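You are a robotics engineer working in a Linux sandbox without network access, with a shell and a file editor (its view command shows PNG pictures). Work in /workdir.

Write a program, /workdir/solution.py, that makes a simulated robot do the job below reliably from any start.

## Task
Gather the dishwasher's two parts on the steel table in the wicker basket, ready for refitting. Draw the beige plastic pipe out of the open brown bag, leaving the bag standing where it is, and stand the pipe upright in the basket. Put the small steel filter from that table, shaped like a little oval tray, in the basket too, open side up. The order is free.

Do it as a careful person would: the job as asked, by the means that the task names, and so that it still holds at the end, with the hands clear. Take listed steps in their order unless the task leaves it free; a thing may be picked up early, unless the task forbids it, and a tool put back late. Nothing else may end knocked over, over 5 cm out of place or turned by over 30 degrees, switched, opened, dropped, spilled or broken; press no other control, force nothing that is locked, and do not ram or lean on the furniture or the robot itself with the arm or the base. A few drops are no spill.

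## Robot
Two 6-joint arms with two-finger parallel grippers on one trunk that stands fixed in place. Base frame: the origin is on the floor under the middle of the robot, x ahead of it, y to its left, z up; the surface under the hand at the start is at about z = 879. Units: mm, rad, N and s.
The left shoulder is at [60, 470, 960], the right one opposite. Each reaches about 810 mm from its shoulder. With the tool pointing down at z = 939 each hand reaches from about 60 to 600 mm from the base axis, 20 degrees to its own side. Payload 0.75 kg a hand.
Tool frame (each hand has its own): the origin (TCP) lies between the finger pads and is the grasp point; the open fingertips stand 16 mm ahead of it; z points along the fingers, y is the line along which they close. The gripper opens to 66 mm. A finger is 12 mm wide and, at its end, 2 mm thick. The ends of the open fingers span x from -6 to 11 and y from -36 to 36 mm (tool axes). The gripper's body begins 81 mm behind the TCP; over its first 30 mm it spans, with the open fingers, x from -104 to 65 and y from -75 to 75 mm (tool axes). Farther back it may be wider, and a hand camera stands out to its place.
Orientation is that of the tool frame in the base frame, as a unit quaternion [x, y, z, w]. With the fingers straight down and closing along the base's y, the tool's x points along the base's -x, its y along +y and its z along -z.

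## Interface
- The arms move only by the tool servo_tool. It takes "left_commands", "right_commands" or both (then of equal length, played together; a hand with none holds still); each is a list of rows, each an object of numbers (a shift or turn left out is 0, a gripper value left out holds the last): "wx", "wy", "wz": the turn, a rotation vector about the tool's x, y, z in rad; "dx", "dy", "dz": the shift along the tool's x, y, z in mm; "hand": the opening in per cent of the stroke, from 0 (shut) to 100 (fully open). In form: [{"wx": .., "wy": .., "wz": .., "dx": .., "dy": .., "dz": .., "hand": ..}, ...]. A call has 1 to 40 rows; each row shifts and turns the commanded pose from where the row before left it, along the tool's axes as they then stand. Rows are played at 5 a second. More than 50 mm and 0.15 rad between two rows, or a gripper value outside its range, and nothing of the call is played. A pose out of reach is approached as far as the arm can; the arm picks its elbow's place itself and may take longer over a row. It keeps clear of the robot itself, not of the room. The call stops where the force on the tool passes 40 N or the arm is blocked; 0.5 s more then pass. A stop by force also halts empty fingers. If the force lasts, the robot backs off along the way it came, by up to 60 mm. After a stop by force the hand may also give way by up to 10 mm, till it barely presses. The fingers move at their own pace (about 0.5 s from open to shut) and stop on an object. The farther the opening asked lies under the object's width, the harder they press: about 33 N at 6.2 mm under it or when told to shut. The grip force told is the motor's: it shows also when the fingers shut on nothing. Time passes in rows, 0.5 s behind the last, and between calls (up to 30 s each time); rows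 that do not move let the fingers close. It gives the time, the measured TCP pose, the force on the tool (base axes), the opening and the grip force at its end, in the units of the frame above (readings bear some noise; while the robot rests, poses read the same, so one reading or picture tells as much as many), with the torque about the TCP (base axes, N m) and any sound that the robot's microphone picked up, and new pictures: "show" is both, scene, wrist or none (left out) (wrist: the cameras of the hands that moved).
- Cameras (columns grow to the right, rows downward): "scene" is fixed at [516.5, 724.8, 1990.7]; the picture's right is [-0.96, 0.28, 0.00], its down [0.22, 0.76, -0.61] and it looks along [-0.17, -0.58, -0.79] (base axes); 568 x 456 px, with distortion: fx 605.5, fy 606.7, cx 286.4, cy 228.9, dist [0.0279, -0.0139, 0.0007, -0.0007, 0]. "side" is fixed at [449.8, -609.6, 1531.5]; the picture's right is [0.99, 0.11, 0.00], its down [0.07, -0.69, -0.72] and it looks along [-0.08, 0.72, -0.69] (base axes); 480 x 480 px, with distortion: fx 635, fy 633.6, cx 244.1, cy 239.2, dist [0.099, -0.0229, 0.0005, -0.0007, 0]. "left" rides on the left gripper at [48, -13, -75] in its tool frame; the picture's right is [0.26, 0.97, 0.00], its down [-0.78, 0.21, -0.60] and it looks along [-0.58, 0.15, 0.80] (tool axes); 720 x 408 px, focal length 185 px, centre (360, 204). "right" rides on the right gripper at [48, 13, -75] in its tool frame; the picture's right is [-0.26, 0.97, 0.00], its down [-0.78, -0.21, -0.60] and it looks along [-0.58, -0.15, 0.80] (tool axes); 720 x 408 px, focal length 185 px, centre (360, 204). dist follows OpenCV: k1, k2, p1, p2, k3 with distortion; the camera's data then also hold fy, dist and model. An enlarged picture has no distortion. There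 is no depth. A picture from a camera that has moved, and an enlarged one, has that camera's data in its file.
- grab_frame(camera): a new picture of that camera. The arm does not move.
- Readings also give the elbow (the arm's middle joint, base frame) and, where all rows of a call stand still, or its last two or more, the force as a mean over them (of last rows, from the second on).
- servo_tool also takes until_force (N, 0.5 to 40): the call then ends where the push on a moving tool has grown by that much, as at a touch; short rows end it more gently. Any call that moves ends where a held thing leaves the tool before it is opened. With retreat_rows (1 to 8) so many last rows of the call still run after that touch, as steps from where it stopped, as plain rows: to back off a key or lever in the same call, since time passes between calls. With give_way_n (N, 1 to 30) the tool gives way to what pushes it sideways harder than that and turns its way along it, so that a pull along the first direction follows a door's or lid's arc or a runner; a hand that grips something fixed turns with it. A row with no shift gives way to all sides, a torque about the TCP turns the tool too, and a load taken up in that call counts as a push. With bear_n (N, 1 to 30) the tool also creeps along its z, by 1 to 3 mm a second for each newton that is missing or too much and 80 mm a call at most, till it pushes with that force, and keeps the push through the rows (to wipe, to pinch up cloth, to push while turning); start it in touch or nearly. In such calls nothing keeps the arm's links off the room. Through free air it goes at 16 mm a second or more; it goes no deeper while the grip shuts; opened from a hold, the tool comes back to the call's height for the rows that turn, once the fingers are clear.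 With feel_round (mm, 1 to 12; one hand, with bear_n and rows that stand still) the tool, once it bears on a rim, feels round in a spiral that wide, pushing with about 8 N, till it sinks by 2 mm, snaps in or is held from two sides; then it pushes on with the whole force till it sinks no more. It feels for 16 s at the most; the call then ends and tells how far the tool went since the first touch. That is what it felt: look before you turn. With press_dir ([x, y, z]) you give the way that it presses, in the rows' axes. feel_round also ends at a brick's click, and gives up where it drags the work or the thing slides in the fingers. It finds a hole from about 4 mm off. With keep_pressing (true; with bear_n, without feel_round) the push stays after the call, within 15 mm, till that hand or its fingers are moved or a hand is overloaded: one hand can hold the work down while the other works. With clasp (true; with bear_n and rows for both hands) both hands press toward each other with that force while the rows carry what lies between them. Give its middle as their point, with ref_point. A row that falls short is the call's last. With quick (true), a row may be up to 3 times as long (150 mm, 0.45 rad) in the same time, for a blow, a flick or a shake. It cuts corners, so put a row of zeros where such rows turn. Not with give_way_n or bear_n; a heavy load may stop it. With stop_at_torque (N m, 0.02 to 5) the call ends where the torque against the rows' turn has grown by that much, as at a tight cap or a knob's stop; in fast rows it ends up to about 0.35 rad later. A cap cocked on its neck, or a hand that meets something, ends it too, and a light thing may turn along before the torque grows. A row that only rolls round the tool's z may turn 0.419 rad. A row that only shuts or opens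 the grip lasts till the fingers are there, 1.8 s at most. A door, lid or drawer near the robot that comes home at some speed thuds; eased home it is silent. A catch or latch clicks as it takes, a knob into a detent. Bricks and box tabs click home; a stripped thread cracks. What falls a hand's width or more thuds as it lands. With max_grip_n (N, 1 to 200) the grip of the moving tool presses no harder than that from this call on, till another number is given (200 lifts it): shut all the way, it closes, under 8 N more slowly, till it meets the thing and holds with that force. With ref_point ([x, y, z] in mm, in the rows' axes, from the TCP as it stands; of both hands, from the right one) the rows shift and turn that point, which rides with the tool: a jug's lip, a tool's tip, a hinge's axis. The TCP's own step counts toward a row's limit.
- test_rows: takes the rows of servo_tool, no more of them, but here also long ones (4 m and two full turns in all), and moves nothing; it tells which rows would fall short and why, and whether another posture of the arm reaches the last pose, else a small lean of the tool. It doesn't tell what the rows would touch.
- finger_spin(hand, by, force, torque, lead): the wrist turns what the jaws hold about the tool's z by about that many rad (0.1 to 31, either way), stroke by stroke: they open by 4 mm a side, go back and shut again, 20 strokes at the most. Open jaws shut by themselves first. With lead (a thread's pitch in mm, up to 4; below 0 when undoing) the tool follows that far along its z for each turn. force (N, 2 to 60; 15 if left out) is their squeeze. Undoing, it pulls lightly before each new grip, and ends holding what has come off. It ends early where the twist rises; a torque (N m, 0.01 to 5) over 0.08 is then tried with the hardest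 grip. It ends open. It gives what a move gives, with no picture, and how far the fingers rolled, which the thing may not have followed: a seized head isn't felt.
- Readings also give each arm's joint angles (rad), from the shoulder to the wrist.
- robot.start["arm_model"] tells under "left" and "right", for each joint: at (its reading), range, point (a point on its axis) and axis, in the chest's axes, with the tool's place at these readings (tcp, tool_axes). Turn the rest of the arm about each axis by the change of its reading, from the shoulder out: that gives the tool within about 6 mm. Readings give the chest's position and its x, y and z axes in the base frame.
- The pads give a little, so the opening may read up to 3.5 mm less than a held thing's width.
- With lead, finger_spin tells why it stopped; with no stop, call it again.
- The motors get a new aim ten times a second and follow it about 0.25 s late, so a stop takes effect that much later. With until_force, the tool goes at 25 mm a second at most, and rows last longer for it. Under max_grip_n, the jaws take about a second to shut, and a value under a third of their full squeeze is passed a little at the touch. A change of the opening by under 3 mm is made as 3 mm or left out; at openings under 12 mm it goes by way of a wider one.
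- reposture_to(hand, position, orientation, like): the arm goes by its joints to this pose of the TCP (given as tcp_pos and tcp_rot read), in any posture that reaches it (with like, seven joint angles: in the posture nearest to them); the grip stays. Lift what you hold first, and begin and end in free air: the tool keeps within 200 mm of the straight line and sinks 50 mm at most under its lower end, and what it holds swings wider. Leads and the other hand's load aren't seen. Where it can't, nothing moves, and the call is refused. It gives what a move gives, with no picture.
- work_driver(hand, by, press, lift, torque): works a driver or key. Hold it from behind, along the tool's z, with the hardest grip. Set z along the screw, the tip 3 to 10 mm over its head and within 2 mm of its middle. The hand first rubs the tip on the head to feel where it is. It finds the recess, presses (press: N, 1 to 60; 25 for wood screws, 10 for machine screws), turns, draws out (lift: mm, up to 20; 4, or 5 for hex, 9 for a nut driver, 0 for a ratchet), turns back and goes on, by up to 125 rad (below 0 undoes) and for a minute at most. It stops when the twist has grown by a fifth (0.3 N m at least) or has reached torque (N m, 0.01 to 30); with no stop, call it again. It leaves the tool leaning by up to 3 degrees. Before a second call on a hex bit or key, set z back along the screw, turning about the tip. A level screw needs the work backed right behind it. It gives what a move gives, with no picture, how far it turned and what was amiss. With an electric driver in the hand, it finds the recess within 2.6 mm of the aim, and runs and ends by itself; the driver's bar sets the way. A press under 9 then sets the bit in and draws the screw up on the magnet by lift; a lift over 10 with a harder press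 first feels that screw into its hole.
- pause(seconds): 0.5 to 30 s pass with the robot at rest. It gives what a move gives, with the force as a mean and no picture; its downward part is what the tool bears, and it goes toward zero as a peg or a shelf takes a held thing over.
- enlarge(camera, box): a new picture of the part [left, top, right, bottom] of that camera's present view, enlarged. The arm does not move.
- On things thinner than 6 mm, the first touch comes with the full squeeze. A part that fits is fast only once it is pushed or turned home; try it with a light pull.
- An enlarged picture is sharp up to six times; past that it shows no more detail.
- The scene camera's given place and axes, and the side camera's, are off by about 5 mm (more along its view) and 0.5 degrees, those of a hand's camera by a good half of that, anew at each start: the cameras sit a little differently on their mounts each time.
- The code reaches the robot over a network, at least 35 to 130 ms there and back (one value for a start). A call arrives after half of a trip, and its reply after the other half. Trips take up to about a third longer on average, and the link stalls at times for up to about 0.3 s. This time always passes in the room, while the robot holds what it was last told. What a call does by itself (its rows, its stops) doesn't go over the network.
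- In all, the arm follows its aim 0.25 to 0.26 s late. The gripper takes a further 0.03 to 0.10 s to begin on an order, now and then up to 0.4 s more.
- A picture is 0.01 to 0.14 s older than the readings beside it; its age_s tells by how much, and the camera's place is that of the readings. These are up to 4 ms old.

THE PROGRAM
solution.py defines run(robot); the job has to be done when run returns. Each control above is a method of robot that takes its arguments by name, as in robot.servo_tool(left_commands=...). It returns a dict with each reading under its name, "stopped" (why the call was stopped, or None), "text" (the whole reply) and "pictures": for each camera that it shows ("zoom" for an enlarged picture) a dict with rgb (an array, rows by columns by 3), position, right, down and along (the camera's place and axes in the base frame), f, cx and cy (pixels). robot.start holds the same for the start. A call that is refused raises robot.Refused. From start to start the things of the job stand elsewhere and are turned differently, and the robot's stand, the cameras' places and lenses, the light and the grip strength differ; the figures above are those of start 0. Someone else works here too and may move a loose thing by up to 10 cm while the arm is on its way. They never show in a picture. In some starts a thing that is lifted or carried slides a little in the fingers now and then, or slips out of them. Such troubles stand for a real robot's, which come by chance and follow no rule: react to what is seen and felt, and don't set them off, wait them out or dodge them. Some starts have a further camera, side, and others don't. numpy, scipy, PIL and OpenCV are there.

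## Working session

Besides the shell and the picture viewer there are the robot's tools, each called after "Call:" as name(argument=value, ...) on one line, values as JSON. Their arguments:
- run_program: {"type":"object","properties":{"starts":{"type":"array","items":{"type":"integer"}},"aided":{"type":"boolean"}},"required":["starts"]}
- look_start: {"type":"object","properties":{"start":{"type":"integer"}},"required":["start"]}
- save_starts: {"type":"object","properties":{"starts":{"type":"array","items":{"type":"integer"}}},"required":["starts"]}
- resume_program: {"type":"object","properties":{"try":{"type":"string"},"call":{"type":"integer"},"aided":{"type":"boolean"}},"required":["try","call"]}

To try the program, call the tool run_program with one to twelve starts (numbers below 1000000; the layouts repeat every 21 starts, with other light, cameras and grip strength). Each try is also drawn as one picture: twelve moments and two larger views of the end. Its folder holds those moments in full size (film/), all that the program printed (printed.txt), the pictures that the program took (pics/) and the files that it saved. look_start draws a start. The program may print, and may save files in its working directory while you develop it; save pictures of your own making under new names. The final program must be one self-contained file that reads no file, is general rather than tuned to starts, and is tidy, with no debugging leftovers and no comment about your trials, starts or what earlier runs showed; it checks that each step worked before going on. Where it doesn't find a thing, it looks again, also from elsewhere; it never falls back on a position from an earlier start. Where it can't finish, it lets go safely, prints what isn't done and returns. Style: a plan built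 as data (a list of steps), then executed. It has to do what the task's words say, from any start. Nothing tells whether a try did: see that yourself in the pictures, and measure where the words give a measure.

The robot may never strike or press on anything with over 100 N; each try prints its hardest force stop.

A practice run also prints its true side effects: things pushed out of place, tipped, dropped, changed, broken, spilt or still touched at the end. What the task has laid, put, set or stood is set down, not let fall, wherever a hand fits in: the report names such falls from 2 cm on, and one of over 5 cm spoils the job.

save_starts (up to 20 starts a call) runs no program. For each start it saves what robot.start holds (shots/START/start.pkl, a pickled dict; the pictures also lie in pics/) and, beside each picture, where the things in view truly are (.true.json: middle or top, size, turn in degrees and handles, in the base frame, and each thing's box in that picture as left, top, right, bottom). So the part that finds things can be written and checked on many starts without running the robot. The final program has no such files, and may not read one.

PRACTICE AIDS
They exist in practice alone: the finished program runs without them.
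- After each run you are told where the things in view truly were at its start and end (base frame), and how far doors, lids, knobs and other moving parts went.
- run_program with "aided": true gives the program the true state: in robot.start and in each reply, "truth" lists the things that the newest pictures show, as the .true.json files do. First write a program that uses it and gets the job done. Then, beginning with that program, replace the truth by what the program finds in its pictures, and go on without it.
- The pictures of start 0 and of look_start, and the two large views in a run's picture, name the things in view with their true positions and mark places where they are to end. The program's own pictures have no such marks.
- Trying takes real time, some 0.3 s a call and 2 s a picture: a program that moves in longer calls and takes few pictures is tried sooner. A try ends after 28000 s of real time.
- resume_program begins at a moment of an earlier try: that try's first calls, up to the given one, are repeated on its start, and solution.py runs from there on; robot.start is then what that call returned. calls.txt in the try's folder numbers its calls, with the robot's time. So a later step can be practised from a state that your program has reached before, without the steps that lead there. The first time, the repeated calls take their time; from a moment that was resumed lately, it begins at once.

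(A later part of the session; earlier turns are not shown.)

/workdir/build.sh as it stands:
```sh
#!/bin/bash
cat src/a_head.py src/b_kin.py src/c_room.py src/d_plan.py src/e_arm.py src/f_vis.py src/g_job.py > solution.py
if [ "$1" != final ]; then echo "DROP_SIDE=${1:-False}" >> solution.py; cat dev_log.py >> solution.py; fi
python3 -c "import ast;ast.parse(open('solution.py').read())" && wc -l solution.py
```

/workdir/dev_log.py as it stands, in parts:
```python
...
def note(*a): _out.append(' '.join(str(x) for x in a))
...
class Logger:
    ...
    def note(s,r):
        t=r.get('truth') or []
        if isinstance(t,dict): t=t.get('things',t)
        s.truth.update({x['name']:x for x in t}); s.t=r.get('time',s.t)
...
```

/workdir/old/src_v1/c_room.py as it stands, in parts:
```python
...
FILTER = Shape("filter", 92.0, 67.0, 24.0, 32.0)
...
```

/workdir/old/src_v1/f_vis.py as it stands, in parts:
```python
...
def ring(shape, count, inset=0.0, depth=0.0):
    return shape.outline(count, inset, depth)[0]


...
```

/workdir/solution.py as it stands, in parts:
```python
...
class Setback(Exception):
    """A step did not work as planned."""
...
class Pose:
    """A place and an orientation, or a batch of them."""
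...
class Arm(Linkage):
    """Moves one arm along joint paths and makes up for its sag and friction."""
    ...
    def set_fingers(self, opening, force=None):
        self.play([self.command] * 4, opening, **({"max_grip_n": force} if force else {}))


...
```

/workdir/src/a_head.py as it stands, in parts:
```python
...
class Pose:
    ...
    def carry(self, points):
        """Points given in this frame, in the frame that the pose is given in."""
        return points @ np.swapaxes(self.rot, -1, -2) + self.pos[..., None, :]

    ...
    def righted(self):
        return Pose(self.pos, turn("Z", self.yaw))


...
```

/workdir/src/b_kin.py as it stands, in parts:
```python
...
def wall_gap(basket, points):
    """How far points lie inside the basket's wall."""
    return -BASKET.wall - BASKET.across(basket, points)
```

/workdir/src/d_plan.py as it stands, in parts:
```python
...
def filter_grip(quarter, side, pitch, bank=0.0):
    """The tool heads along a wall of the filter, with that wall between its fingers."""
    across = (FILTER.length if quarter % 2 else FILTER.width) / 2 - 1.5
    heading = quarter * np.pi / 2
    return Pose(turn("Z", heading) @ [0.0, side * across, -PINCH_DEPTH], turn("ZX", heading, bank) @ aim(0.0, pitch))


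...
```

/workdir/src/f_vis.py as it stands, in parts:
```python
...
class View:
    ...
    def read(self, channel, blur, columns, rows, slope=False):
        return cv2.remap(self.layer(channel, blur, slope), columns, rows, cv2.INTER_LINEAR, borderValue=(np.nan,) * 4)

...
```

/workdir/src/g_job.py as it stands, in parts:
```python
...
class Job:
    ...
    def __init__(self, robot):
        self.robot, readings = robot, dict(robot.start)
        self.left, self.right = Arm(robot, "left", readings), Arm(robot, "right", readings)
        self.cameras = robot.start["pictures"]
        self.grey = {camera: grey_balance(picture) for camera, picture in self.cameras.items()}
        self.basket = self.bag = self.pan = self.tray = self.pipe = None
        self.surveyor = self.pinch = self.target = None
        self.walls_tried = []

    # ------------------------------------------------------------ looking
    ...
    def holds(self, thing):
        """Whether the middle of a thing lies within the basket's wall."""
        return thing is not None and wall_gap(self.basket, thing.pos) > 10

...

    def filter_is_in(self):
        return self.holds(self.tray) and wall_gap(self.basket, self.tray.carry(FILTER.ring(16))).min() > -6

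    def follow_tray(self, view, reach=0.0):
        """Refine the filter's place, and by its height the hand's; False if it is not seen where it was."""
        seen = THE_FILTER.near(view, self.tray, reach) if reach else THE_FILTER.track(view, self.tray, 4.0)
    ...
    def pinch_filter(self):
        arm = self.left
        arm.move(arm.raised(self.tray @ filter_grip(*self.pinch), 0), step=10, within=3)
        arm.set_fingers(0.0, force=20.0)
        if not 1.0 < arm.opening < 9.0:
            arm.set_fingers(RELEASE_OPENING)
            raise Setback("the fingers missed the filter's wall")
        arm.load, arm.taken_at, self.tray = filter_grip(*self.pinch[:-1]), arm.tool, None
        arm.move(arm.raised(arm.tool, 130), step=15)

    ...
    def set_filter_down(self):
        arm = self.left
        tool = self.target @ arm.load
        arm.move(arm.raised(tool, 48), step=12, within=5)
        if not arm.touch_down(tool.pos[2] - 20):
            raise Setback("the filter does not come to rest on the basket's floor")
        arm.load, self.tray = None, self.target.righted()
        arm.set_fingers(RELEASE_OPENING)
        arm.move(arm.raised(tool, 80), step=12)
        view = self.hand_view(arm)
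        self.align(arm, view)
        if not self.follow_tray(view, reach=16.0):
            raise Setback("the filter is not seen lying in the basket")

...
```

View /workdir/view/probe945001.png

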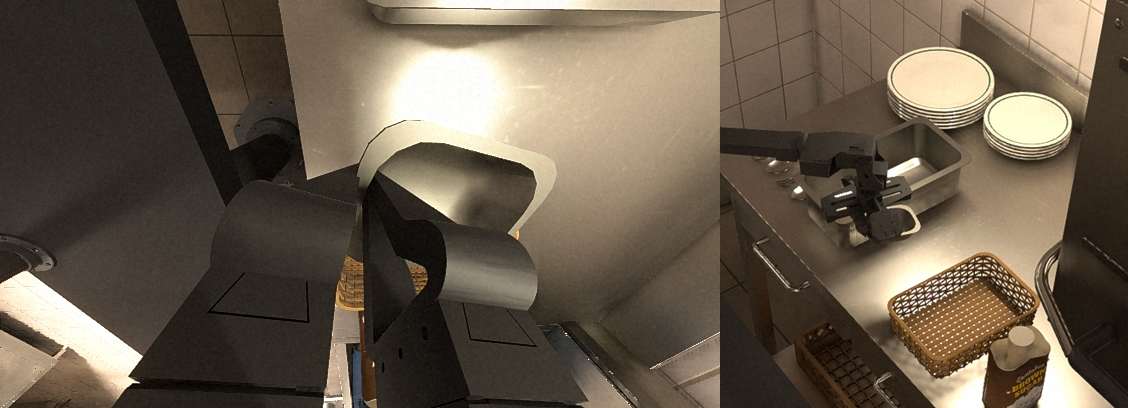

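```bash
cd /workdir && python3 - <<'EOF'
p='src/g_job.py'
s=open(p).read()
s=s.replace("""        self.walls_tried = []
""","""        self.walls_tried, self.tray_set_down = [], False
""")
s=s.replace("""    def filter_is_in(self):
        return self.holds(self.tray) and wall_gap(self.basket, self.tray.carry(FILTER.ring(16))).min() > -6
""","""    def filter_is_in(self):
        \"\"\"Only a filter that was set down counts; one that has slipped into the basket is to be taken again.\"\"\"
        return (self.tray_set_down and self.holds(self.tray)
                and wall_gap(self.basket, self.tray.carry(FILTER.ring(16))).min() > -6)
""")
s=s.replace("""        arm.load, arm.taken_at, self.tray = filter_grip(*self.pinch[:-1]), arm.tool, None
""","""        arm.load, arm.taken_at = filter_grip(*self.pinch[:-1]), arm.tool
        self.tray, self.tray_set_down = None, False
""")
s=s.replace("""        arm.load, self.tray = None, self.target.righted()
""","""        arm.load, self.tray, self.tray_set_down = None, self.target.righted(), True
""")
open(p,'w').write(s)
EOF
./build.sh && cat src/c_room.py && cat src/f_vis.py
```

```text
1443 solution.py
# ---------------------------------------------------------------- the shape of an arm

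UPPER_ARM = np.array([60.0, 0.0, 300.0])
FOREARM, HAND_LENGTH, FULL_REACH, FULL_OPENING = 300.0, 200.0, 604.0, 66.0
JOINT_LOW = np.array([-3.05, -1.81, 0.04, -3.05, -1.83, -3.05])
JOINT_HIGH = np.array([3.05, 1.22, 3.10, 3.05, 2.19, 3.05])
LEVEL_TOOL = turn("Y", np.pi / 2)


def aim(heading, pitch, roll=0.0):
    """Tool orientation: pitch 0 is level, pi/2 is down; roll pi puts the camera on top."""
    return turn("ZYX", heading, pitch, roll) @ LEVEL_TOOL


def box_edges(xs, ys, zs, step=11.0):
    """Points along the edges of a box."""
    lines = [np.linspace(*ends, int((ends[1] - ends[0]) / step) + 2) for ends in (xs, ys, zs)]
    grid = np.stack(np.meshgrid(*lines), -1).reshape(-1, 3)
    return grid[sum(np.isin(grid[:, i], ends) for i, ends in enumerate((xs, ys, zs))) >= 2]


class Linkage:
    """Kinematics of one arm. `skew` and `shift` take the hand as the motors tell it to where it truly is."""

    def __init__(self, hand):
        self.hand, self.side = hand, {"left": -1.0, "right": 1.0}[hand]
        self.shoulder = np.array([60.0, -470.0 * self.side, 960.0])
        self.skew, self.shift = np.eye(3), np.zeros(3)

    def bearing(self, pos):
        """Direction from the shoulder to a place."""
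        out = pos - self.shoulder
        return np.arctan2(out[..., 1], out[..., 0])

    def chain(self, q):
        """The tool pose as the motors tell it, the wrist and the elbow, for six joint angles."""
        waist, shoulder, elbow, twist, bend, roll = np.moveaxis(q, -1, 0)
        joint = self.shoulder + turn("ZY", self.side * waist, shoulder) @ UPPER_ARM
        forearm = turn("ZY", self.side * waist, shoulder + elbow - np.pi / 2)
        rot = forearm @ turn("XYX", self.side * twist, bend, self.side * roll) @ LEVEL_TOOL
        wrist = joint + FOREARM * forearm[..., 0]
        return Pose(wrist + HAND_LENGTH * rot[..., 2], rot), wrist, joint

    def pose(self, q):
        told = self.chain(q)[0]
        return Pose(told.pos + self.shift, self.skew @ told.rot)

    def solve(self, tool):
        """Joint angles (elbow up, wrist bent forward) and the reach left to spare."""
        rot, upper = self.skew.T @ tool.rot, np.linalg.norm(UPPER_ARM)
        wrist = tool.pos - self.shift - HAND_LENGTH * rot[..., 2]
        waist, out = self.bearing(wrist), wrist - self.shoulder
        reach, rise = np.linalg.norm(out, axis=-1), np.arctan2(out[..., 2], np.hypot(out[..., 0], out[..., 1]))
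        span = np.clip(reach, 60.0, FULL_REACH + 1)
        above = np.arccos((upper**2 + span**2 - FOREARM**2) / (2 * upper * span))
        below = np.arccos((FOREARM**2 + span**2 - upper**2) / (2 * FOREARM * span))
        shoulder = np.arctan2(UPPER_ARM[2], UPPER_ARM[0]) - rise - above
        m = np.swapaxes(turn("ZY", waist, below - rise), -1, -2) @ rot @ LEVEL_TOOL.T
        q = [self.side * waist, shoulder, below - rise - shoulder + np.pi / 2,
             self.side * np.arctan2(m[..., 1, 0], -m[..., 2, 0]), np.arccos(np.clip(m[..., 0, 0], -1, 1)),
             self.side * np.arctan2(m[..., 0, 1], m[..., 0, 2])]
        return np.stack(q, -1), FULL_REACH - reach

    def folded(self, heading, radius=330.0, z=1090.0, pitch=0.7):
        """A posture with the hand straight ahead of the shoulder, above all that is on the table."""
        pos = vector(*(self.shoulder[:2] + radius * np.array([np.cos(heading), np.sin(heading)])), z)
        return self.solve(Pose(pos + self.shift, self.skew @ aim(heading, pitch)))[0]

    def raised(self, tool, rise):
        """The pose that much higher, leaning outward as far as the reach demands."""
        heading = self.bearing(tool.pos)
        poses = Pose(tool.pos + rise * UP, turn("ZYZ", heading, -0.025 * np.arange(30), -heading) @ tool.rot)
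        return Pose(poses.pos, poses.rot[np.minimum(self.solve(poses)[1], 2.0).argmax()])

    def ease(self, tool):
        """Margin, scaled like a clearance, from full stretch, joint limits and a straight wrist."""
        q, spare = self.solve(tool)
        to_limit = np.minimum(q - JOINT_LOW, JOINT_HIGH - q).min(-1)
        return soft_min(12 + 2.5 * spare, 100 * to_limit, 90 * (q[..., 4] - 0.12))

    @lru_cache
    def parts(self, opening):
        """The gripper in its tool frame, as convex sets of points: two fingers, then the body."""
        z = np.linspace(16, -80, 11)
        half, inner, outer = (np.interp(-z, [-16, 15, 42, 58, 80], size) for size in
                              ([6, 16, 26, 27, 21], [0, 2, 4, 6, 6], [2, 13, 25, 27, 28]))
        fingers = [np.vstack([vector(edge * half, side * (opening / 2 + face), z)
                              for edge in (-1, 1) for face in (inner, outer)]) for side in (-1, 1)]
        lens = 13 * self.side
        return fingers + [box_edges((-20, 20), (-76, 76), (-100, -72)),
                          box_edges((-114, -62), (-22, 22), (-140, -98)),
                          box_edges((39, 61), (lens - 11, lens + 11), (-87, -65)),
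                          box_edges((-34, 30), (-30, 30), (-230, -100), step=25.0)]

    def clearance(self, tool, opening, obstacles):
        """Least distance from the gripper and the forearm to the obstacles."""
        points = tool.carry(np.vstack(self.parts(opening)))
        _, wrist, elbow = self.chain(self.solve(tool)[0])
        forearm = elbow[..., None, :] + np.linspace(0, 1, 6)[:, None] * (wrist - elbow)[..., None, :]
        return np.min([np.minimum(shape.distance(pose, points).min(-1), shape.distance(pose, forearm).min(-1) - 35)
                       for shape, pose in obstacles], axis=0)


# ---------------------------------------------------------------- reading a picture

def grey_balance(picture):
    """Log of red over blue for the grey things that fill most of a picture."""
    rgb = picture["rgb"].astype(np.float32)
    usable = (rgb.max(2) < 240) & (rgb.min(2) > 25)
    return float(np.median(np.log((rgb[..., 0] + 4) / (rgb[..., 2] + 4))[usable])) if usable.any() else 0.0


class View:
    """One picture, read at points of the room. Hidden points read as NaN."""

    def __init__(self, picture, grey, height_doubt=0.0):
        self.picture, self.height_doubt, self.cache = picture, height_doubt, {}
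        left, _, right = np.linalg.svd(np.c_[picture["right"], picture["down"], picture["along"]])
        self.camera = Pose(np.array(picture["position"], float), left @ right)
        red, green, blue = np.moveaxis(picture["rgb"].astype(np.float32), -1, 0)
        warmth, redness = (cv2.GaussianBlur(np.log((red + 4) / (other + 4)), (0, 0), 0.8) - share * grey
                           for other, share in ((blue, 1.0), (green, 0.4)))
        self.hidden = np.zeros(red.shape, np.uint8)
        self.channels = {"light": np.log((red + green + blue) / 3 + 12),
                         "glow": np.log(np.maximum(red - float(np.exp(grey)) * blue, 0) + 25),
                         "warm": np.clip((warmth - 0.2) / 0.3, 0, 1),
                         "tinted": np.clip((np.abs(warmth) - 0.25) / 0.2, 0, 1),
                         "yellow": np.clip((warmth - 3 * redness - 0.15) / 0.2, 0, 1) * (warmth > 0.6) * (green > 50)}

    def project(self, points):
        """Column and row of each point, counted from the middle of the first pixel."""
        lens = self.picture
        local = ((points - self.camera.pos) @ self.camera.rot).astype(np.float32)
        depth = np.maximum(local[..., 2], 1.0)
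        x, y = local[..., 0] / depth, local[..., 1] / depth
        if "dist" in lens:
            square = np.minimum(x * x + y * y, 1.0)
            stretch = 1 + square * (float(lens["dist"][0]) + square * float(lens["dist"][1]))
            x, y = x * stretch, y * stretch
        return (x * float(lens["f"]) + float(lens["cx"] - 0.5),
                y * float(lens.get("fy", lens["f"])) + float(lens["cy"] - 0.5))

    def rays(self, pixels):
        """Directions in which pixels of an undistorted picture look."""
        flat = (pixels + 0.5 - [self.picture["cx"], self.picture["cy"]]) / self.picture["f"]
        return vector(flat[..., 0], flat[..., 1], 1.0) @ self.camera.rot.T

    def scale(self, point):
        """Pixels to the millimetre on a level surface at a point."""
        sight = point - self.camera.pos
        slant = np.sqrt(max(abs(sight[2]) / np.linalg.norm(sight), 0.3))
        return self.picture["f"] * slant / max(sight @ self.camera.rot[:, 2], 0.6 * np.linalg.norm(sight), 40.0)

    def hide(self, points, margin=3.0):
        """Leave out what lies behind the convex hull of these points."""
        spread = (points[:, None] + margin * np.vstack([np.eye(3), -np.eye(3)])).reshape(-1, 3)
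        pixels = np.clip(np.stack(self.project(spread), -1), -2e4, 2e4)
        cv2.fillConvexPoly(self.hidden, cv2.convexHull(pixels.astype(np.int32)), 1)
        self.cache.clear()

    def unhidden(self):
        """The same view with nothing left out."""
        view = copy(self)
        view.hidden, view.cache = np.zeros_like(self.hidden), {}
        return view

    def layer(self, channel, blur, slope):
        """A blurred channel, or its gradient scaled so that every clear edge counts about 1."""
        blur = 1.4 ** max(0, round(np.log(blur) / np.log(1.4)))
        if (channel, blur, slope) not in self.cache:
            layer = cv2.GaussianBlur(self.channels[channel], (0, 0), 0.8 * blur)
            if slope:
                layer = 2.5 * blur * np.dstack(np.gradient(layer)[::-1])
                steep = np.linalg.norm(layer, axis=2)
                layer /= (0.5 * steep + 0.7 * np.sqrt(cv2.GaussianBlur(steep**2, (0, 0), 2.5 * blur)) + 0.05)[..., None]
            layer[self.hidden > 0] = np.nan
            self.cache[channel, blur, slope] = layer.astype(np.float32)
        return self.cache[channel, blur, slope]

    def read(self, channel, blur, columns, rows, slope=False):
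        return cv2.remap(self.layer(channel, blur, slope), columns, rows, cv2.INTER_LINEAR, borderValue=(np.nan,) * 4)

    def patch(self, points, channel, blur):
        return self.read(channel, blur, *self.project(points))

    def edge(self, curve, blur, **channels):
        """How well a curve lies on an edge in the best of the channels.

        A channel's value tells where it is higher: 1 left of the curve, -1 right of it, 0 either side.
        """
        columns, rows = self.project(curve)
        run_x, run_y = np.gradient(columns, axis=-1), np.gradient(rows, axis=-1)
        length, matches = np.hypot(run_x, run_y) + 1e-6, []
        for channel, side in channels.items():
            slope_x, slope_y = np.moveaxis(self.read(channel, blur, columns, rows, slope=True), -1, 0)
            across, along = slope_x * run_y - slope_y * run_x, np.abs(slope_x * run_x + slope_y * run_y)
            matches.append(np.maximum((side * across if side else np.abs(across)) - 0.7 * along, -0.3 * length))
        return np.max(matches, axis=0) / length


def room_skew(view, degrees):
    """Turn of up to so many degrees that brings the room's straight edges onto the base axes; None if unclear."""
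    grey = cv2.cvtColor(view.picture["rgb"], cv2.COLOR_RGB2GRAY)
    found = cv2.createLineSegmentDetector(cv2.LSD_REFINE_STD, 0.8, 0.7, 1.0).detect(
        (255 * (grey / 255) ** 0.6).astype(np.uint8))[0]
    ends = np.zeros((0, 2, 2)) if found is None else found.reshape(-1, 2, 2)
    lengths = np.linalg.norm(ends[:, 1] - ends[:, 0], axis=1)
    column, row = np.clip(ends.mean(1).astype(int), 0, np.array(grey.shape[::-1]) - 1).T
    usable = (lengths > 14) & (view.hidden[row, column] == 0)
    if usable.sum() < 15:
        return None
    rays = view.rays(ends[usable])
    normals, weights = unit(np.cross(rays[:, 0], rays[:, 1])), np.minimum(lengths[usable], 120)
    turns = Rotation.from_rotvec(np.radians(np.indices([2 * degrees + 1] * 3).reshape(3, -1).T - degrees)).as_matrix()
    skew = turns[(np.exp(-(np.abs(turns @ normals.T).min(1) / 0.014) ** 2) @ weights).argmax()]
    for tolerance in (0.015, 0.012, 0.008, 0.008, 0.006, 0.006):
        turned = normals @ skew.T
        nearest = np.eye(3)[np.abs(turned).argmin(1)]
        errors, slopes = (turned * nearest).sum(1), np.cross(turned, nearest)
        trust = weights * np.exp(-(errors / tolerance) ** 2 / 2)
        firmness = slopes.T @ (slopes * trust[:, None]) + 10 * np.eye(3)
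        skew = Rotation.from_rotvec(np.linalg.solve(firmness, -slopes.T @ (trust * errors))).as_matrix() @ skew
    return skew if trust.sum() > 0.28 * weights.sum() and np.linalg.eigvalsh(firmness)[0] > 70 else None


# ---------------------------------------------------------------- what the things look like
# A look lists weighted cues for a batch of poses. A perfect match of all of them adds up to about 1.

def weighted(weight, cues):
    return [(weight * share, cue) for share, cue in cues]


def tray_look(mouth, flange, count):
    """The look of a steel tray: a light flange round walls that are mostly darker, all of it grey."""
    lines = mouth.ring(count, depth=1.0), flange.ring(count, depth=1.0), mouth.ring(10, 6.0)

    def look(view, pose, blur):
        inner, outer, inside = map(pose.carry, lines)
        return [(0.3, view.edge(inner, blur, light=-1)), (0.3, view.edge(inner, blur, light=0)),
                (0.4, view.edge(outer, blur, light=0, glow=-1)), (-0.6, view.patch(inside, "tinted", blur))]
    return look


FILTER_FLANGE = Shape(101.0, 76.0, 21.0)
filter_look = tray_look(Shape(89.0, 64.0, 24.0), FILTER_FLANGE, 32)
pan_look = tray_look(Shape(298.5, 149.5, 24.0), Shape(326.0, 177.0, 20.0), 48)
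BASKET_LINES = BASKET.ring(48, -0.7, 2.5), BASKET.ring(48, 7.5, 2.5), BASKET.ring(24, 4.0), BASKET.ring(10, 30.0, 55.0)
BAG_SIDES = np.vstack([BAG.ring(14, 1.0, depth) for depth in (25.0, 50.0, 75.0)])
BAG_NORMALS = np.tile(unit(BAG.ring(14, 1.0) - BAG.ring(14, 3.0)), (3, 1))
BAG_PRINT = vector(*np.meshgrid([-24, -8, 8, 24], [-1, 1], [-50, -62, -74])).reshape(-1, 3) * [1, BAG.width / 2, 1]
BAG_MOUTH = BAG.ring(10, 14.0)


def laid_filter_look(view, pose, blur):
    """In the basket the filter lies in the shade, but stands out grey from the warm floor."""
    return [*filter_look(view, pose, blur), (0.3, view.edge(pose.carry(FILTER_FLANGE.ring(32)), blur, warm=-1))]


def basket_look(view, pose, blur):
    """A glowing band of a rim round a warm floor."""
    outer, inner, rim, floor = map(pose.carry, BASKET_LINES)
    return [(0.55, view.edge(outer, blur, glow=1)), (0.25, view.edge(inner, blur, glow=-1, light=-1)),
            (0.15, view.patch(rim, "warm", blur)), (0.1, view.patch(floor, "warm", blur))]


def arc(view, pose, radius, depth, angles):
    """Points on a circle round the pipe's axis; angles count from the side that faces the camera."""
    axis = pose.rot[:, None, :, 2]
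    right = unit(np.cross(axis, view.camera.pos - pose.pos[:, None]))
    angles = np.asarray(angles)[..., None]
    return (pose.pos[:, None] - np.asarray(depth)[..., None] * axis
            + radius * (np.cos(angles) * np.cross(right, axis) + np.sin(angles) * right))


def flanks(view, pose, radius, depths):
    """The two lines that bound a round part of the pipe as the camera sees it."""
    away = np.linalg.norm(np.cross(pose.rot[:, :, 2], view.camera.pos - pose.pos), axis=-1, keepdims=True)
    angle = np.arccos(radius / np.maximum(away, 1.05 * radius))
    return arc(view, pose, radius, depths[::-1], angle), arc(view, pose, radius, depths, -angle)


def cap_look(view, pose, blur):
    """The pipe's cap: a disc that is mostly lighter than the side below it, or else darker or warmer."""
    near, far = (arc(view, pose, 20, 0, np.linspace(*span, 10)) for span in ((-1.3, 1.3), (1.6, 4.7)))
    return [(0.2, view.edge(near, blur, light=1, glow=1)), (0.2, view.edge(near, blur, light=0, glow=1)),
            (0.4, view.edge(far, blur, light=0)),
            *((0.1, view.edge(line, blur, light=0)) for line in flanks(view, pose, 20, np.linspace(3, 18, 4))),
            (-0.25, view.patch(arc(view, pose, 10, 0, np.arange(6.0)), "tinted", blur))]


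def past_cap(view, pose, points):
    """1 for points of the pipe that its own cap does not hide, else NaN."""
    eye, local = (view.camera.pos - pose.pos)[:, None] @ pose.rot, (points - pose.pos[:, None]) @ pose.rot
    crossing = eye + (local - eye) * eye[..., 2:] / (eye - local)[..., 2:]
    return np.where(np.linalg.norm(crossing, axis=-1) > PIPE.corner + 2, 1.0, np.nan)


def pipe_look(view, pose, blur):
    """The whole pipe: cap, shaft and the black ring near its foot."""
    shaft = flanks(view, pose, 17, np.linspace(30, 155, 14))
    ring = arc(view, pose, 19.5, 161, np.linspace(-1.3, 1.3, 10))
    return [*weighted(0.4, cap_look(view, pose, blur)),
            *((0.22, view.edge(line, blur, light=0, glow=-1) * past_cap(view, pose, line)) for line in shaft),
            (0.16, view.edge(ring, blur, light=1) * past_cap(view, pose, ring))]


def bag_look(view, pose, blur):
    """Brown sides with yellow print under a pale mouth, from which the cap may stand out."""
    sides, back = pose.carry(BAG_SIDES), np.swapaxes(pose.rot, -1, -2)
    facing = np.maximum((BAG_NORMALS @ back * unit(view.camera.pos - sides)).sum(-1), 0)
    across = (sides[:, :14] * np.cross(UP, view.camera.pos - pose.pos)[:, None]).sum(-1)
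    right, left = (np.take_along_axis(sides, index[:, None, None], 1) for index in (across.argmax(1), across.argmin(1)))
    rise = UP * np.linspace(-100, 10, 8)[:, None]
    text = pose.carry(BAG_PRINT)
    readable = ((BAG_PRINT * [0, 1, 0]) @ back * (view.camera.pos - text)).sum(-1) > 0
    yellow = view.patch(text, "yellow", max(blur, 5 * view.scale(pose.pos.mean(0))))
    return [(0.25, view.patch(sides, "warm", blur) * facing / (facing.mean(-1, keepdims=True) + 0.01)),
            (0.15, view.edge(right + rise, blur, warm=1)), (0.15, view.edge(left + rise[::-1], blur, warm=1)),
            (0.2, 2 * readable * np.minimum(3 * yellow, 1)),
            (-0.3, view.patch(pose.carry(BAG_MOUTH), "warm", blur)),
            *weighted(0.25, cap_look(view, pose.moved(PIPE_OVER_BAG * UP), blur))]


# ---------------------------------------------------------------- finding things

@dataclass
class Sighting:
    """A pose, its score, and the share of the thing that is in view there."""
    pose: Pose
    score: float
    share: float

    @property
    def match(self):
        """The score of what is in view."""
        return self.score / max(self.share, 0.15)

    @property
    def trust(self):
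        """The score, with some allowance for what is hidden."""
        return self.score / np.sqrt(max(self.share, 0.15))


def rate(view, look, poses, blur):
    return sum(weight * np.nan_to_num(cue).mean(-1) for weight, cue in look(view, poses, blur))


def nudged(pose, rows):
    """The pose shifted and turned about its origin by rows of x, y, z and a rotation vector."""
    return Pose(pose.pos + rows[..., :3], Rotation.from_rotvec(rows[..., 3:]).as_matrix() @ pose.rot)


def fit(view, look, guess, spread, blurs, tries=120, rounds=6):
    """The best match within about `spread` of a guess, sharpening through blurs given in mm."""
    spread, row = np.array(spread, float), np.zeros(6)
    for stage, blur in enumerate(np.array(blurs) * view.scale(guess.pos)):
        def score(rows):
            return rate(view, look, nudged(guess, rows), blur) - 0.004 * np.square(rows / (spread + 1e-6)).sum(-1)
        row = maximise(score, row, spread * 0.55**stage, tries, rounds)[0]
    cues = look(view, nudged(guess, row[None]), blur)
    return Sighting(nudged(guess, row), sum(weight * np.nan_to_num(cue).mean() for weight, cue in cues),
                    np.average([np.isfinite(cue).mean() for _, cue in cues], weights=[max(cue[0], 0) for cue in cues]))


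def search(view, look, xs, ys, z, step, rotations, turn_spread, allowed=None, keep=5):
    """The best match over a grid of places and orientations."""
    spots = vector(*np.mgrid[xs[0]:xs[1] + 1:step, ys[0]:ys[1] + 1:step].reshape(2, -1), z)
    spots = spots[allowed(spots)] if allowed and allowed(spots).any() else spots
    blur = 0.55 * step * view.scale(spots.mean(0))
    scores = np.array([rate(view, look, Pose(spots, rot[None]), blur) for rot in rotations])
    best, found = scores.max(0), []
    for _ in range(keep):
        index = best.argmax()
        found.append(fit(view, look, Pose(spots[index], rotations[scores[:, index].argmax()]),
                         [0.7 * step, 0.7 * step, view.height_doubt, 0, 0, turn_spread],
                         [0.4 * step, 0.15 * step], 60, 5))
        best[np.linalg.norm(spots - spots[index], axis=1) < 3 * step] = -np.inf
    return max(found, key=lambda seen: seen.trust)


def held_pipe(view, guess):
    """The pipe between the fingers, where it may have slid and swung a little: first its cap, then its lean."""
    seen = max((fit(view, cap_look, guess @ upright(0.0, 0.0, slide), [4, 4, 5, 0.07, 0.07, 0], [2.5, 1.2, 0.7])
                for slide in (-16.0, -8.0, 0.0, 8.0)), key=lambda seen: seen.trust)
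    leans = np.c_[np.zeros((289, 3)), vector(*np.mgrid[-8:9, -8:9].reshape(2, -1) * 0.03, 0.0)]
    scores = rate(view, pipe_look, nudged(seen.pose, leans), 1.2 * view.scale(guess.pos))
    starts = [guess, *(nudged(seen.pose, lean) for lean in leans[np.argsort(-scores)[:3]])]
    return max((fit(view, pipe_look, start, [1.5, 1.5, 1.5, 0.025, 0.025, 0], [1.2, 0.7]) for start in starts),
               key=lambda seen: seen.trust)


@dataclass(frozen=True)
class Thing:
    """How to find a thing: the grid to search on, and the trust from which a sighting is sure."""
    name: str
    shape: Shape
    look: Callable
    step: float
    yaws: int
    sure: float

    def find(self, view, allowed=None):
        """Search the whole table."""
        return search(view, self.look, WORK_X, (WORK_Y[0], WORK_Y[1] + self.shape.width / 2),
                      TABLE + self.shape.height, self.step,
                      turn("Z", np.arange(self.yaws) * np.pi / self.yaws), 2.0 / self.yaws, allowed)

    def near(self, view, guess, reach):
        """Search round a guess, keeping its orientation."""
        (x, y, z), step = guess.pos, self.step / 1.5
        reach = step * np.ceil(reach / step)
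        rough = search(view, self.look, (x - reach, x + reach), (y - reach, y + reach), z, step,
                       guess.rot[None], 0.5 / self.yaws, keep=3)
        return self.track(view, rough.pose, 3.0)

    def track(self, view, guess, slack=5.0, tilt=0.0):
        """Refine a guess that is good to about `slack` mm."""
        return fit(view, self.look, guess, [slack, slack, min(view.height_doubt, slack), tilt, tilt,
                                            slack / self.shape.length], [0.8 * slack, 0.4 * slack, 0.7])


THE_BASKET = Thing("basket", BASKET, basket_look, 12.0, 18, 0.6)
THE_BAG = Thing("bag", BAG, bag_look, 8.0, 6, 0.5)
THE_FILTER = Thing("filter", FILTER, filter_look, 6.0, 10, 0.62)
THE_LAID_FILTER = Thing("filter", FILTER, laid_filter_look, 6.0, 10, 0.62)
THE_PAN = Thing("pan", PAN, pan_look, 12.0, 18, 0.42)
THE_CAP = Thing("pipe", PIPE, cap_look, 5.0, 1, 0.62)
THE_PIPE = Thing("pipe", PIPE, pipe_look, 5.0, 1, 0.45)
```

Call:
run_program(starts=[945001])

```text
start 945001: the program ran to its end; ended at 210 s after 109 calls; force stops 0; side effects: none; picture: runs/036_start945001/film.png
truly, at the start (base frame, mm): dishwasher overflow pipe middle [441.0, -150.0, 968.0], turned 180.0 degrees; bread basket middle [477.0, 26.0, 911.0], turned -2.0 degrees; dishwasher filter middle [434.0, 189.0, 895.0], turned 164.0 degrees; bag of sugar middle [441.0, -150.0, 948.0], turned 180.0 degrees; long steel pan middle [550.0, 368.0, 929.0], turned -180.0 degrees
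truly, at the end (base frame, mm): dishwasher overflow pipe middle [413.0, 54.0, 969.0], turned -140.0 degrees; bread basket middle [477.0, 26.0, 911.0], turned -2.0 degrees; dishwasher filter middle [495.0, 23.0, 899.0], turned 25.0 degrees; fork middle [500.0, 638.0, 884.0], turned 180.0 degrees; wash rack middle [625.0, -614.0, 921.0], turned -90.0 degrees; hood washer spray arm middle [625.0, -614.0, 808.0], turned to 0.0 degrees (shut 0.0, open 360.0); hood washer power switch middle [311.0, -464.0, 728.0], turned to -0.0 degrees (shut 0.0, open 50.0); hood washer overflow pipe middle [391.0, -364.0, 720.0], turned -180.0 degrees; bag of sugar middle [441.0, -150.0, 948.0], turned -180.0 degrees
truly, parts that move: spoon drawer slides from 0 (shut) to 384 (open) mm: 0 at the start, 0 to 0 on the way, 0 at the end; hood washer spray arm turns from 0 (shut) to 360 (open) degrees: 0 at the start, 0 to 0 on the way, 0 at the end; hood washer power switch turns from 0 (shut) to 50 (open) degrees: -0 at the start, -0 to -0 on the way, -0 at the end; ramekin drawer slides from 0 (shut) to 384 (open) mm: 0 at the start, 0 to 0 on the way, 0 at the end
reach for the filter: the filter is not where it was
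pinch the filter and lift it: the load slipped out of the left hand
Done: the filter lies in the basket, open side up
Done: the pipe stands upright in the basket
```

```bash
cd /workdir && sed -n 1,90p runs/036_start945001/notes.txt | cut -c1-190
```

```text
== clear the view #1 t0.0
   end left [ 291.  707. 1092.] w 66.1 shift [0. 0. 0.] skew [0. 0. 0.] load None
   end right [ 376. -567. 1090.] w 66.1 shift [0. 0. 0.] skew [0. 0. 0.] load None
== look #6 t10.9
     find basket #[6] match 0.62 share 1.00 trust 0.62 [499.  17. 944.] yaw -1 tilt 0.0 
     find filter #[6] match 0.66 share 1.00 trust 0.66 [448. 184. 911.] yaw 164 tilt 0.0 
     near basket #[6] match 0.60 share 1.00 trust 0.60 [498.  16. 944.] yaw -1 tilt 0.0 moved [-0.3 -1.3  0. ]
     find bag #[6] match 0.70 share 1.00 trust 0.70 [ 461. -173. 1017.] yaw 32 tilt 0.0 
     near basket #[6] match 0.60 share 1.00 trust 0.60 [498.  16. 944.] yaw -1 tilt 0.0 moved [-0.3 -1.3  0. ]
== look over the filter #7 t10.9
     near basket #[8] match 0.78 share 0.84 trust 0.72 [472.  31. 942.] yaw -2 tilt 0.0 moved [-26.8  13.1  -1.5]
     near filter #[8] match 0.72 share 1.00 trust 0.72 [458. 177. 908.] yaw 164 tilt 0.0 moved [ 9.9 -8.5 -2.6]
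     find pan #[8] match 0.75 share 0.83 trust 0.68 [575. 358. 979.] yaw 0 tilt 0.0 
   end left [ 320.  228. 1137.] w 66.1 shift [ 27. -13.   4.] skew [ 0.8 -1.6  4. ] load None
== reach for the filter #9 t16.4
     track basket #[10] match 0.88 share 0.50 trust 0.62 [501.  19. 948.] yaw -1 tilt 0.0 moved [2.8 1.7 3.9]
     near filter #[10] match 0.83 share 1.00 trust 0.83 [456. 177. 908.] yaw 163 tilt 0.0 moved [-2.8  0.2 -2.6]
     track filter #[13] match 0.07 share 0.70 trust 0.06 [457. 172. 912.] yaw 167 tilt 0.0 moved [ 1.4 -5.6  1.3]
>> reach for the filter: the filter is not where it was
   end left [414. 188. 967.] w 33.0 shift [ 24. -15.   3.] skew [ 2.9 -3.7  3.8] load None
== withdraw #14 t26.6
   end left [ 315.  691. 1093.] w 33.0 shift [ 24. -15.   3.] skew [ 2.9 -3.7  3.8] load None
== look #17 t33.6
     near basket #[17] match 0.60 share 1.00 trust 0.60 [498.  16. 944.] yaw -1 tilt 0.0 moved [-0.3 -1.3  0. ]
     find basket #[17] match 0.62 share 1.00 trust 0.62 [498.  17. 944.] yaw -1 tilt 0.0 
     near filter #[17] match 0.21 share 1.00 trust 0.21 [441. 159. 911.] yaw 163 tilt 0.0 moved [-14.5 -18.2   0. ]
     find filter #[17] match 0.45 share 0.85 trust 0.41 [414. 239. 911.] yaw 164 tilt 0.0 
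     near filter #[18] match -0.00 share 1.00 trust -0.00 [483. 203. 911.] yaw 163 tilt 0.0 moved [27.8 25.4  0. ]
     find filter #[18] match 0.74 share 1.00 trust 0.74 [398. 248. 911.] yaw 165 tilt 0.0 
     near basket #[18] match 0.70 share 1.00 trust 0.70 [472.  28. 944.] yaw -1 tilt 0.0 moved [-25.8  11.2   0. ]
== look over the filter #19 t33.6
     near basket #[20] match 0.75 share 0.69 trust 0.62 [494.  17. 946.] yaw -2 tilt 0.0 moved [-3.9  0.2  1.7]
     near filter #[20] match 0.83 share 1.00 trust 0.83 [428. 231. 907.] yaw 165 tilt 0.0 moved [ 3.4 -6.4 -4. ]
     find pan #[20] match 0.77 share 0.80 trust 0.69 [576. 357. 981.] yaw 0 tilt 0.0 
   end left [ 334.  241. 1136.] w 33.0 shift [ 28. -15.   5.] skew [ 1.2 -1.6  3.9] load None
== reach for the filter #21 t39.6
     track basket #[22] match 0.00 share 0.00 trust 0.00 [498.  17. 944.] yaw -1 tilt 0.0 moved [0. 0. 0.]
     near filter #[22] match 0.82 share 1.00 trust 0.82 [426. 234. 911.] yaw 164 tilt 0.0 moved [-1.4  3.3  0.2]
     track filter #[25] match 0.82 share 1.00 trust 0.82 [425. 233. 911.] yaw 164 tilt 0.0 moved [-1.4 -0.8 -0.1]
     track filter #[27] match 0.80 share 0.73 trust 0.69 [425. 234. 911.] yaw 164 tilt 0.0 moved [-0.   0.6  0.5]
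   end left [469. 218. 937.] w 33.0 shift [ 28. -15.   5.] skew [ 2.6 -4.9  2.1] load None
== pinch the filter and lift it #28 t52.1
   STOP 30 servo_tool stopped in row 10 (left hand): the held thing left the tool; the commanded pose is now the measured 
>> pinch the filter and lift it: the load slipped out of the left hand
   end left [ 469.  222. 1026.] w 0.0 shift [ 28. -15.   5.] skew [ 2.6 -4.9  2.1] load None
== withdraw #31 t60.0
   end left [ 318.  690. 1095.] w 0.0 shift [ 28. -15.   5.] skew [ 2.6 -4.9  2.1] load None
== look #34 t66.3
     near basket #[34] match 0.60 share 1.00 trust 0.60 [498.  16. 944.] yaw -1 tilt 0.0 moved [ 0.  -0.9  0. ]
     find basket #[34] match 0.62 share 1.00 trust 0.62 [498.  17. 944.] yaw -1 tilt 0.0 
     find filter #[34] match 0.28 share 1.00 trust 0.28 [ 639. -295.  911.] yaw 0 tilt 0.0 
     find filter #[35] match 0.70 share 1.00 trust 0.70 [440. 242. 911.] yaw 152 tilt 0.0 
     near basket #[35] match 0.70 share 1.00 trust 0.70 [473.  28. 944.] yaw -1 tilt 0.0 moved [-25.8  11.2   0. ]
== look over the filter #36 t66.3
     near basket #[37] match 0.78 share 0.62 trust 0.62 [499.  17. 948.] yaw -1 tilt 0.0 moved [ 0.8 -0.2  4. ]
     near filter #[37] match 0.76 share 1.00 trust 0.76 [469. 225. 907.] yaw 151 tilt 0.0 moved [ 3.3 -6.7 -4.2]
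     find pan #[37] match 0.78 share 0.84 trust 0.71 [575. 356. 981.] yaw 0 tilt 0.0 
   end left [ 340.  251. 1136.] w 0.0 shift [ 27. -15.   5.] skew [ 1.2 -1.6  3.9] load None
== reach for the filter #38 t72.2
     track basket #[39] match 0.00 share 0.00 trust 0.00 [498.  17. 944.] yaw -1 tilt 0.0 moved [0. 0. 0.]
     near filter #[39] match 0.87 share 1.00 trust 0.87 [467. 228. 911.] yaw 151 tilt 0.0 moved [-1.7  3.3 -0.4]
     track filter #[42] match 0.79 share 0.96 trust 0.78 [467. 227. 912.] yaw 151 tilt 0.0 moved [-0.6 -0.6  0.8]
     track filter #[44] match 0.88 share 0.73 trust 0.76 [467. 227. 912.] yaw 152 tilt 0.0 moved [-0.4 -0.4  0.6]
   end left [505. 207. 937.] w 33.0 shift [ 27. -15.   4.] skew [ 2.5 -4.   3.1] load None
== pinch the filter and lift it #45 t85.2
   end left [ 506.  205. 1029.] w 2.2 shift [ 27. -15.   4.] skew [ 2.5 -4.   3.1] load (array([-44.5,   0. ,  -9. ]), 'tilt 0.1')
== carry the filter over the basket #48 t93.3
     track basket #[49] match 0.80 share 0.36 trust 0.48 [502.  17. 944.] yaw -0 tilt 0.0 moved [ 3.7 -0.5  0. ]
     track basket #[50] match 0.63 share 0.86 trust 0.59 [491.  18. 944.] yaw -1 tilt 0.0 moved [-7.6  1.3  0. ]
     track basket #[52] match 0.68 share 0.34 trust 0.39 [495.  16. 944.] yaw 0 tilt 0.0 moved [-2.9 -1.   0. ]
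     track basket #[53] match 0.66 share 0.81 trust 0.59 [491.  18. 944.] yaw -0 tilt 0.0 moved [-7.4  1.3  0. ]
   end left [487.   0. 993.] w 2.2 shift [ 26. -13.   4.] skew [ 2.4 -1.7  4.7] load (array([-44.5,   0. ,  -9. ]), 'tilt 1.7')
== set the filter down #54 t102.1
     track basket #[63] match 0.84 share 0.44 trust 0.56 [503.  17. 949.] yaw -2 tilt 0.0 moved [ 4.8 -0.1  5. ]
     near filter #[63] match 0.97 share 0.95 trust 0.94 [517.  15. 916.] yaw 25 tilt 0.0 moved [-7.9 -1.7 -1.3]
   end left [480.  -2. 983.] w 19.9 shift [ 21. -13.  -2.] skew [ 2.2 -1.8  5. ] load None
== withdraw #64 t122.7
   end left [ 313.  693. 1091.] w 19.9 shift [ 21. -13.  -2.] skew [ 2.2 -1.8  5. ] load None
== look #67 t130.2
     near basket #[67] match 0.58 share 1.00 trust 0.58 [490.  17. 944.] yaw -1 tilt 0.0 moved [-7.9  0.2  0. ]
     find basket #[67] match 0.60 share 1.00 trust 0.60 [499.  18. 944.] yaw -1 tilt 0.0 
     near filter #[67] match 0.82 share 1.00 trust 0.82 [513.  13. 915.] yaw 25 tilt 0.0 moved [-4.4 -2.4  0. ]
     near basket #[67] match 0.58 share 1.00 trust 0.58 [491.  17. 944.] yaw -1 tilt 0.0 moved [-8.2 -0.5  0. ]
== look #68 t130.2
     near basket #[68] match 0.58 share 1.00 trust 0.58 [490.  18. 944.] yaw -1 tilt 0.0 moved [-8.3 -0.3  0. ]
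     find basket #[68] match 0.60 share 1.00 trust 0.60 [499.  18. 944.] yaw -2 tilt 0.0 
     near bag #[68] match 0.70 share 1.00 trust 0.70 [ 461. -172. 1017.] yaw 33 tilt 0.0 moved [-0.5 -0.9  0. ]
     near basket #[68] match 0.58 share 1.00 trust 0.58 [490.  17. 944.] yaw -1 tilt 0.0 moved [-8.2 -0.6  0. ]
== face the pipe #69 t130.2
     near pipe #[73] match 0.72 share 1.00 trust 0.72 [ 438. -146. 1059.] yaw -5 tilt 0.0 moved [-30.9  25.6   5.1]
```

View /workdir/runs/036_start945001/film.png

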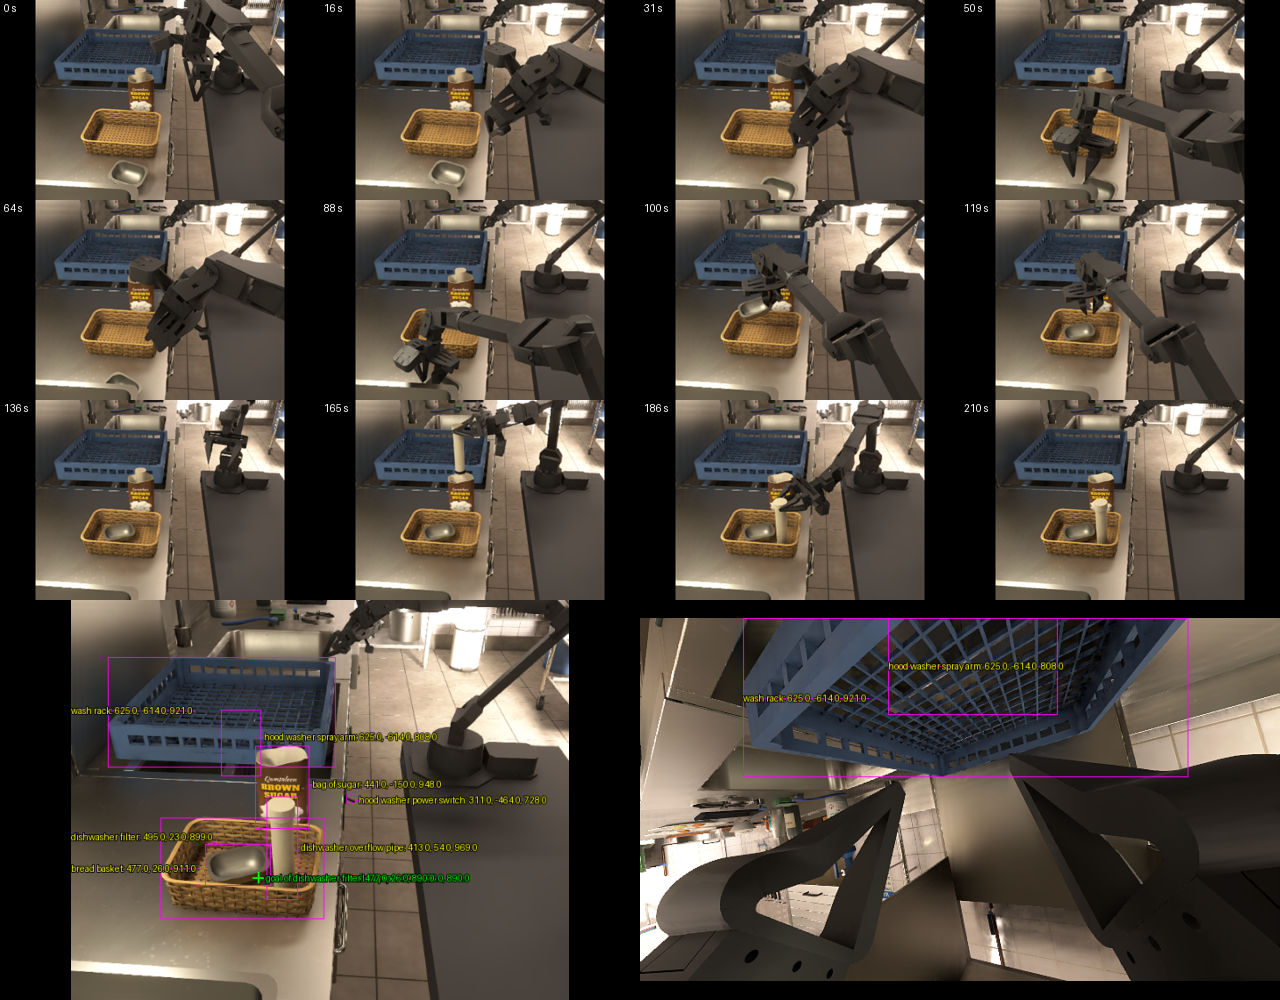

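```bash
cd /workdir && cat > dev_drop.py <<'EOF'

# ======== practice only: let go of the filter once on its way, to test the recovery
_travel=Arm.travel
def _travel_drop(self,target,step=25.0):
    if self.hand=='left' and self.load is not None and not getattr(self,'_dropped',0):
        self._dropped=1
        share=np.random.default_rng().uniform(*DROP_SHARE); note('   test drop at share %.2f'%share)
        here=self.tool
        spin=Rotation.from_matrix(here.rot.T@target.rot).as_rotvec()
        _travel(self,Pose(here.pos+share*(target.pos-here.pos),here.rot@Rotation.from_rotvec(share*spin).as_matrix()),step)
        self.load=None; self.set_fingers(30.0)
        raise Setback('test drop')
    return _travel(self,target,step)
Arm.travel=_travel_drop
EOF
./build.sh && echo "DROP_SHARE=(0.85,1.0)" >> solution.py && cat dev_drop.py >> solution.py
```

```text
1443 solution.py
```

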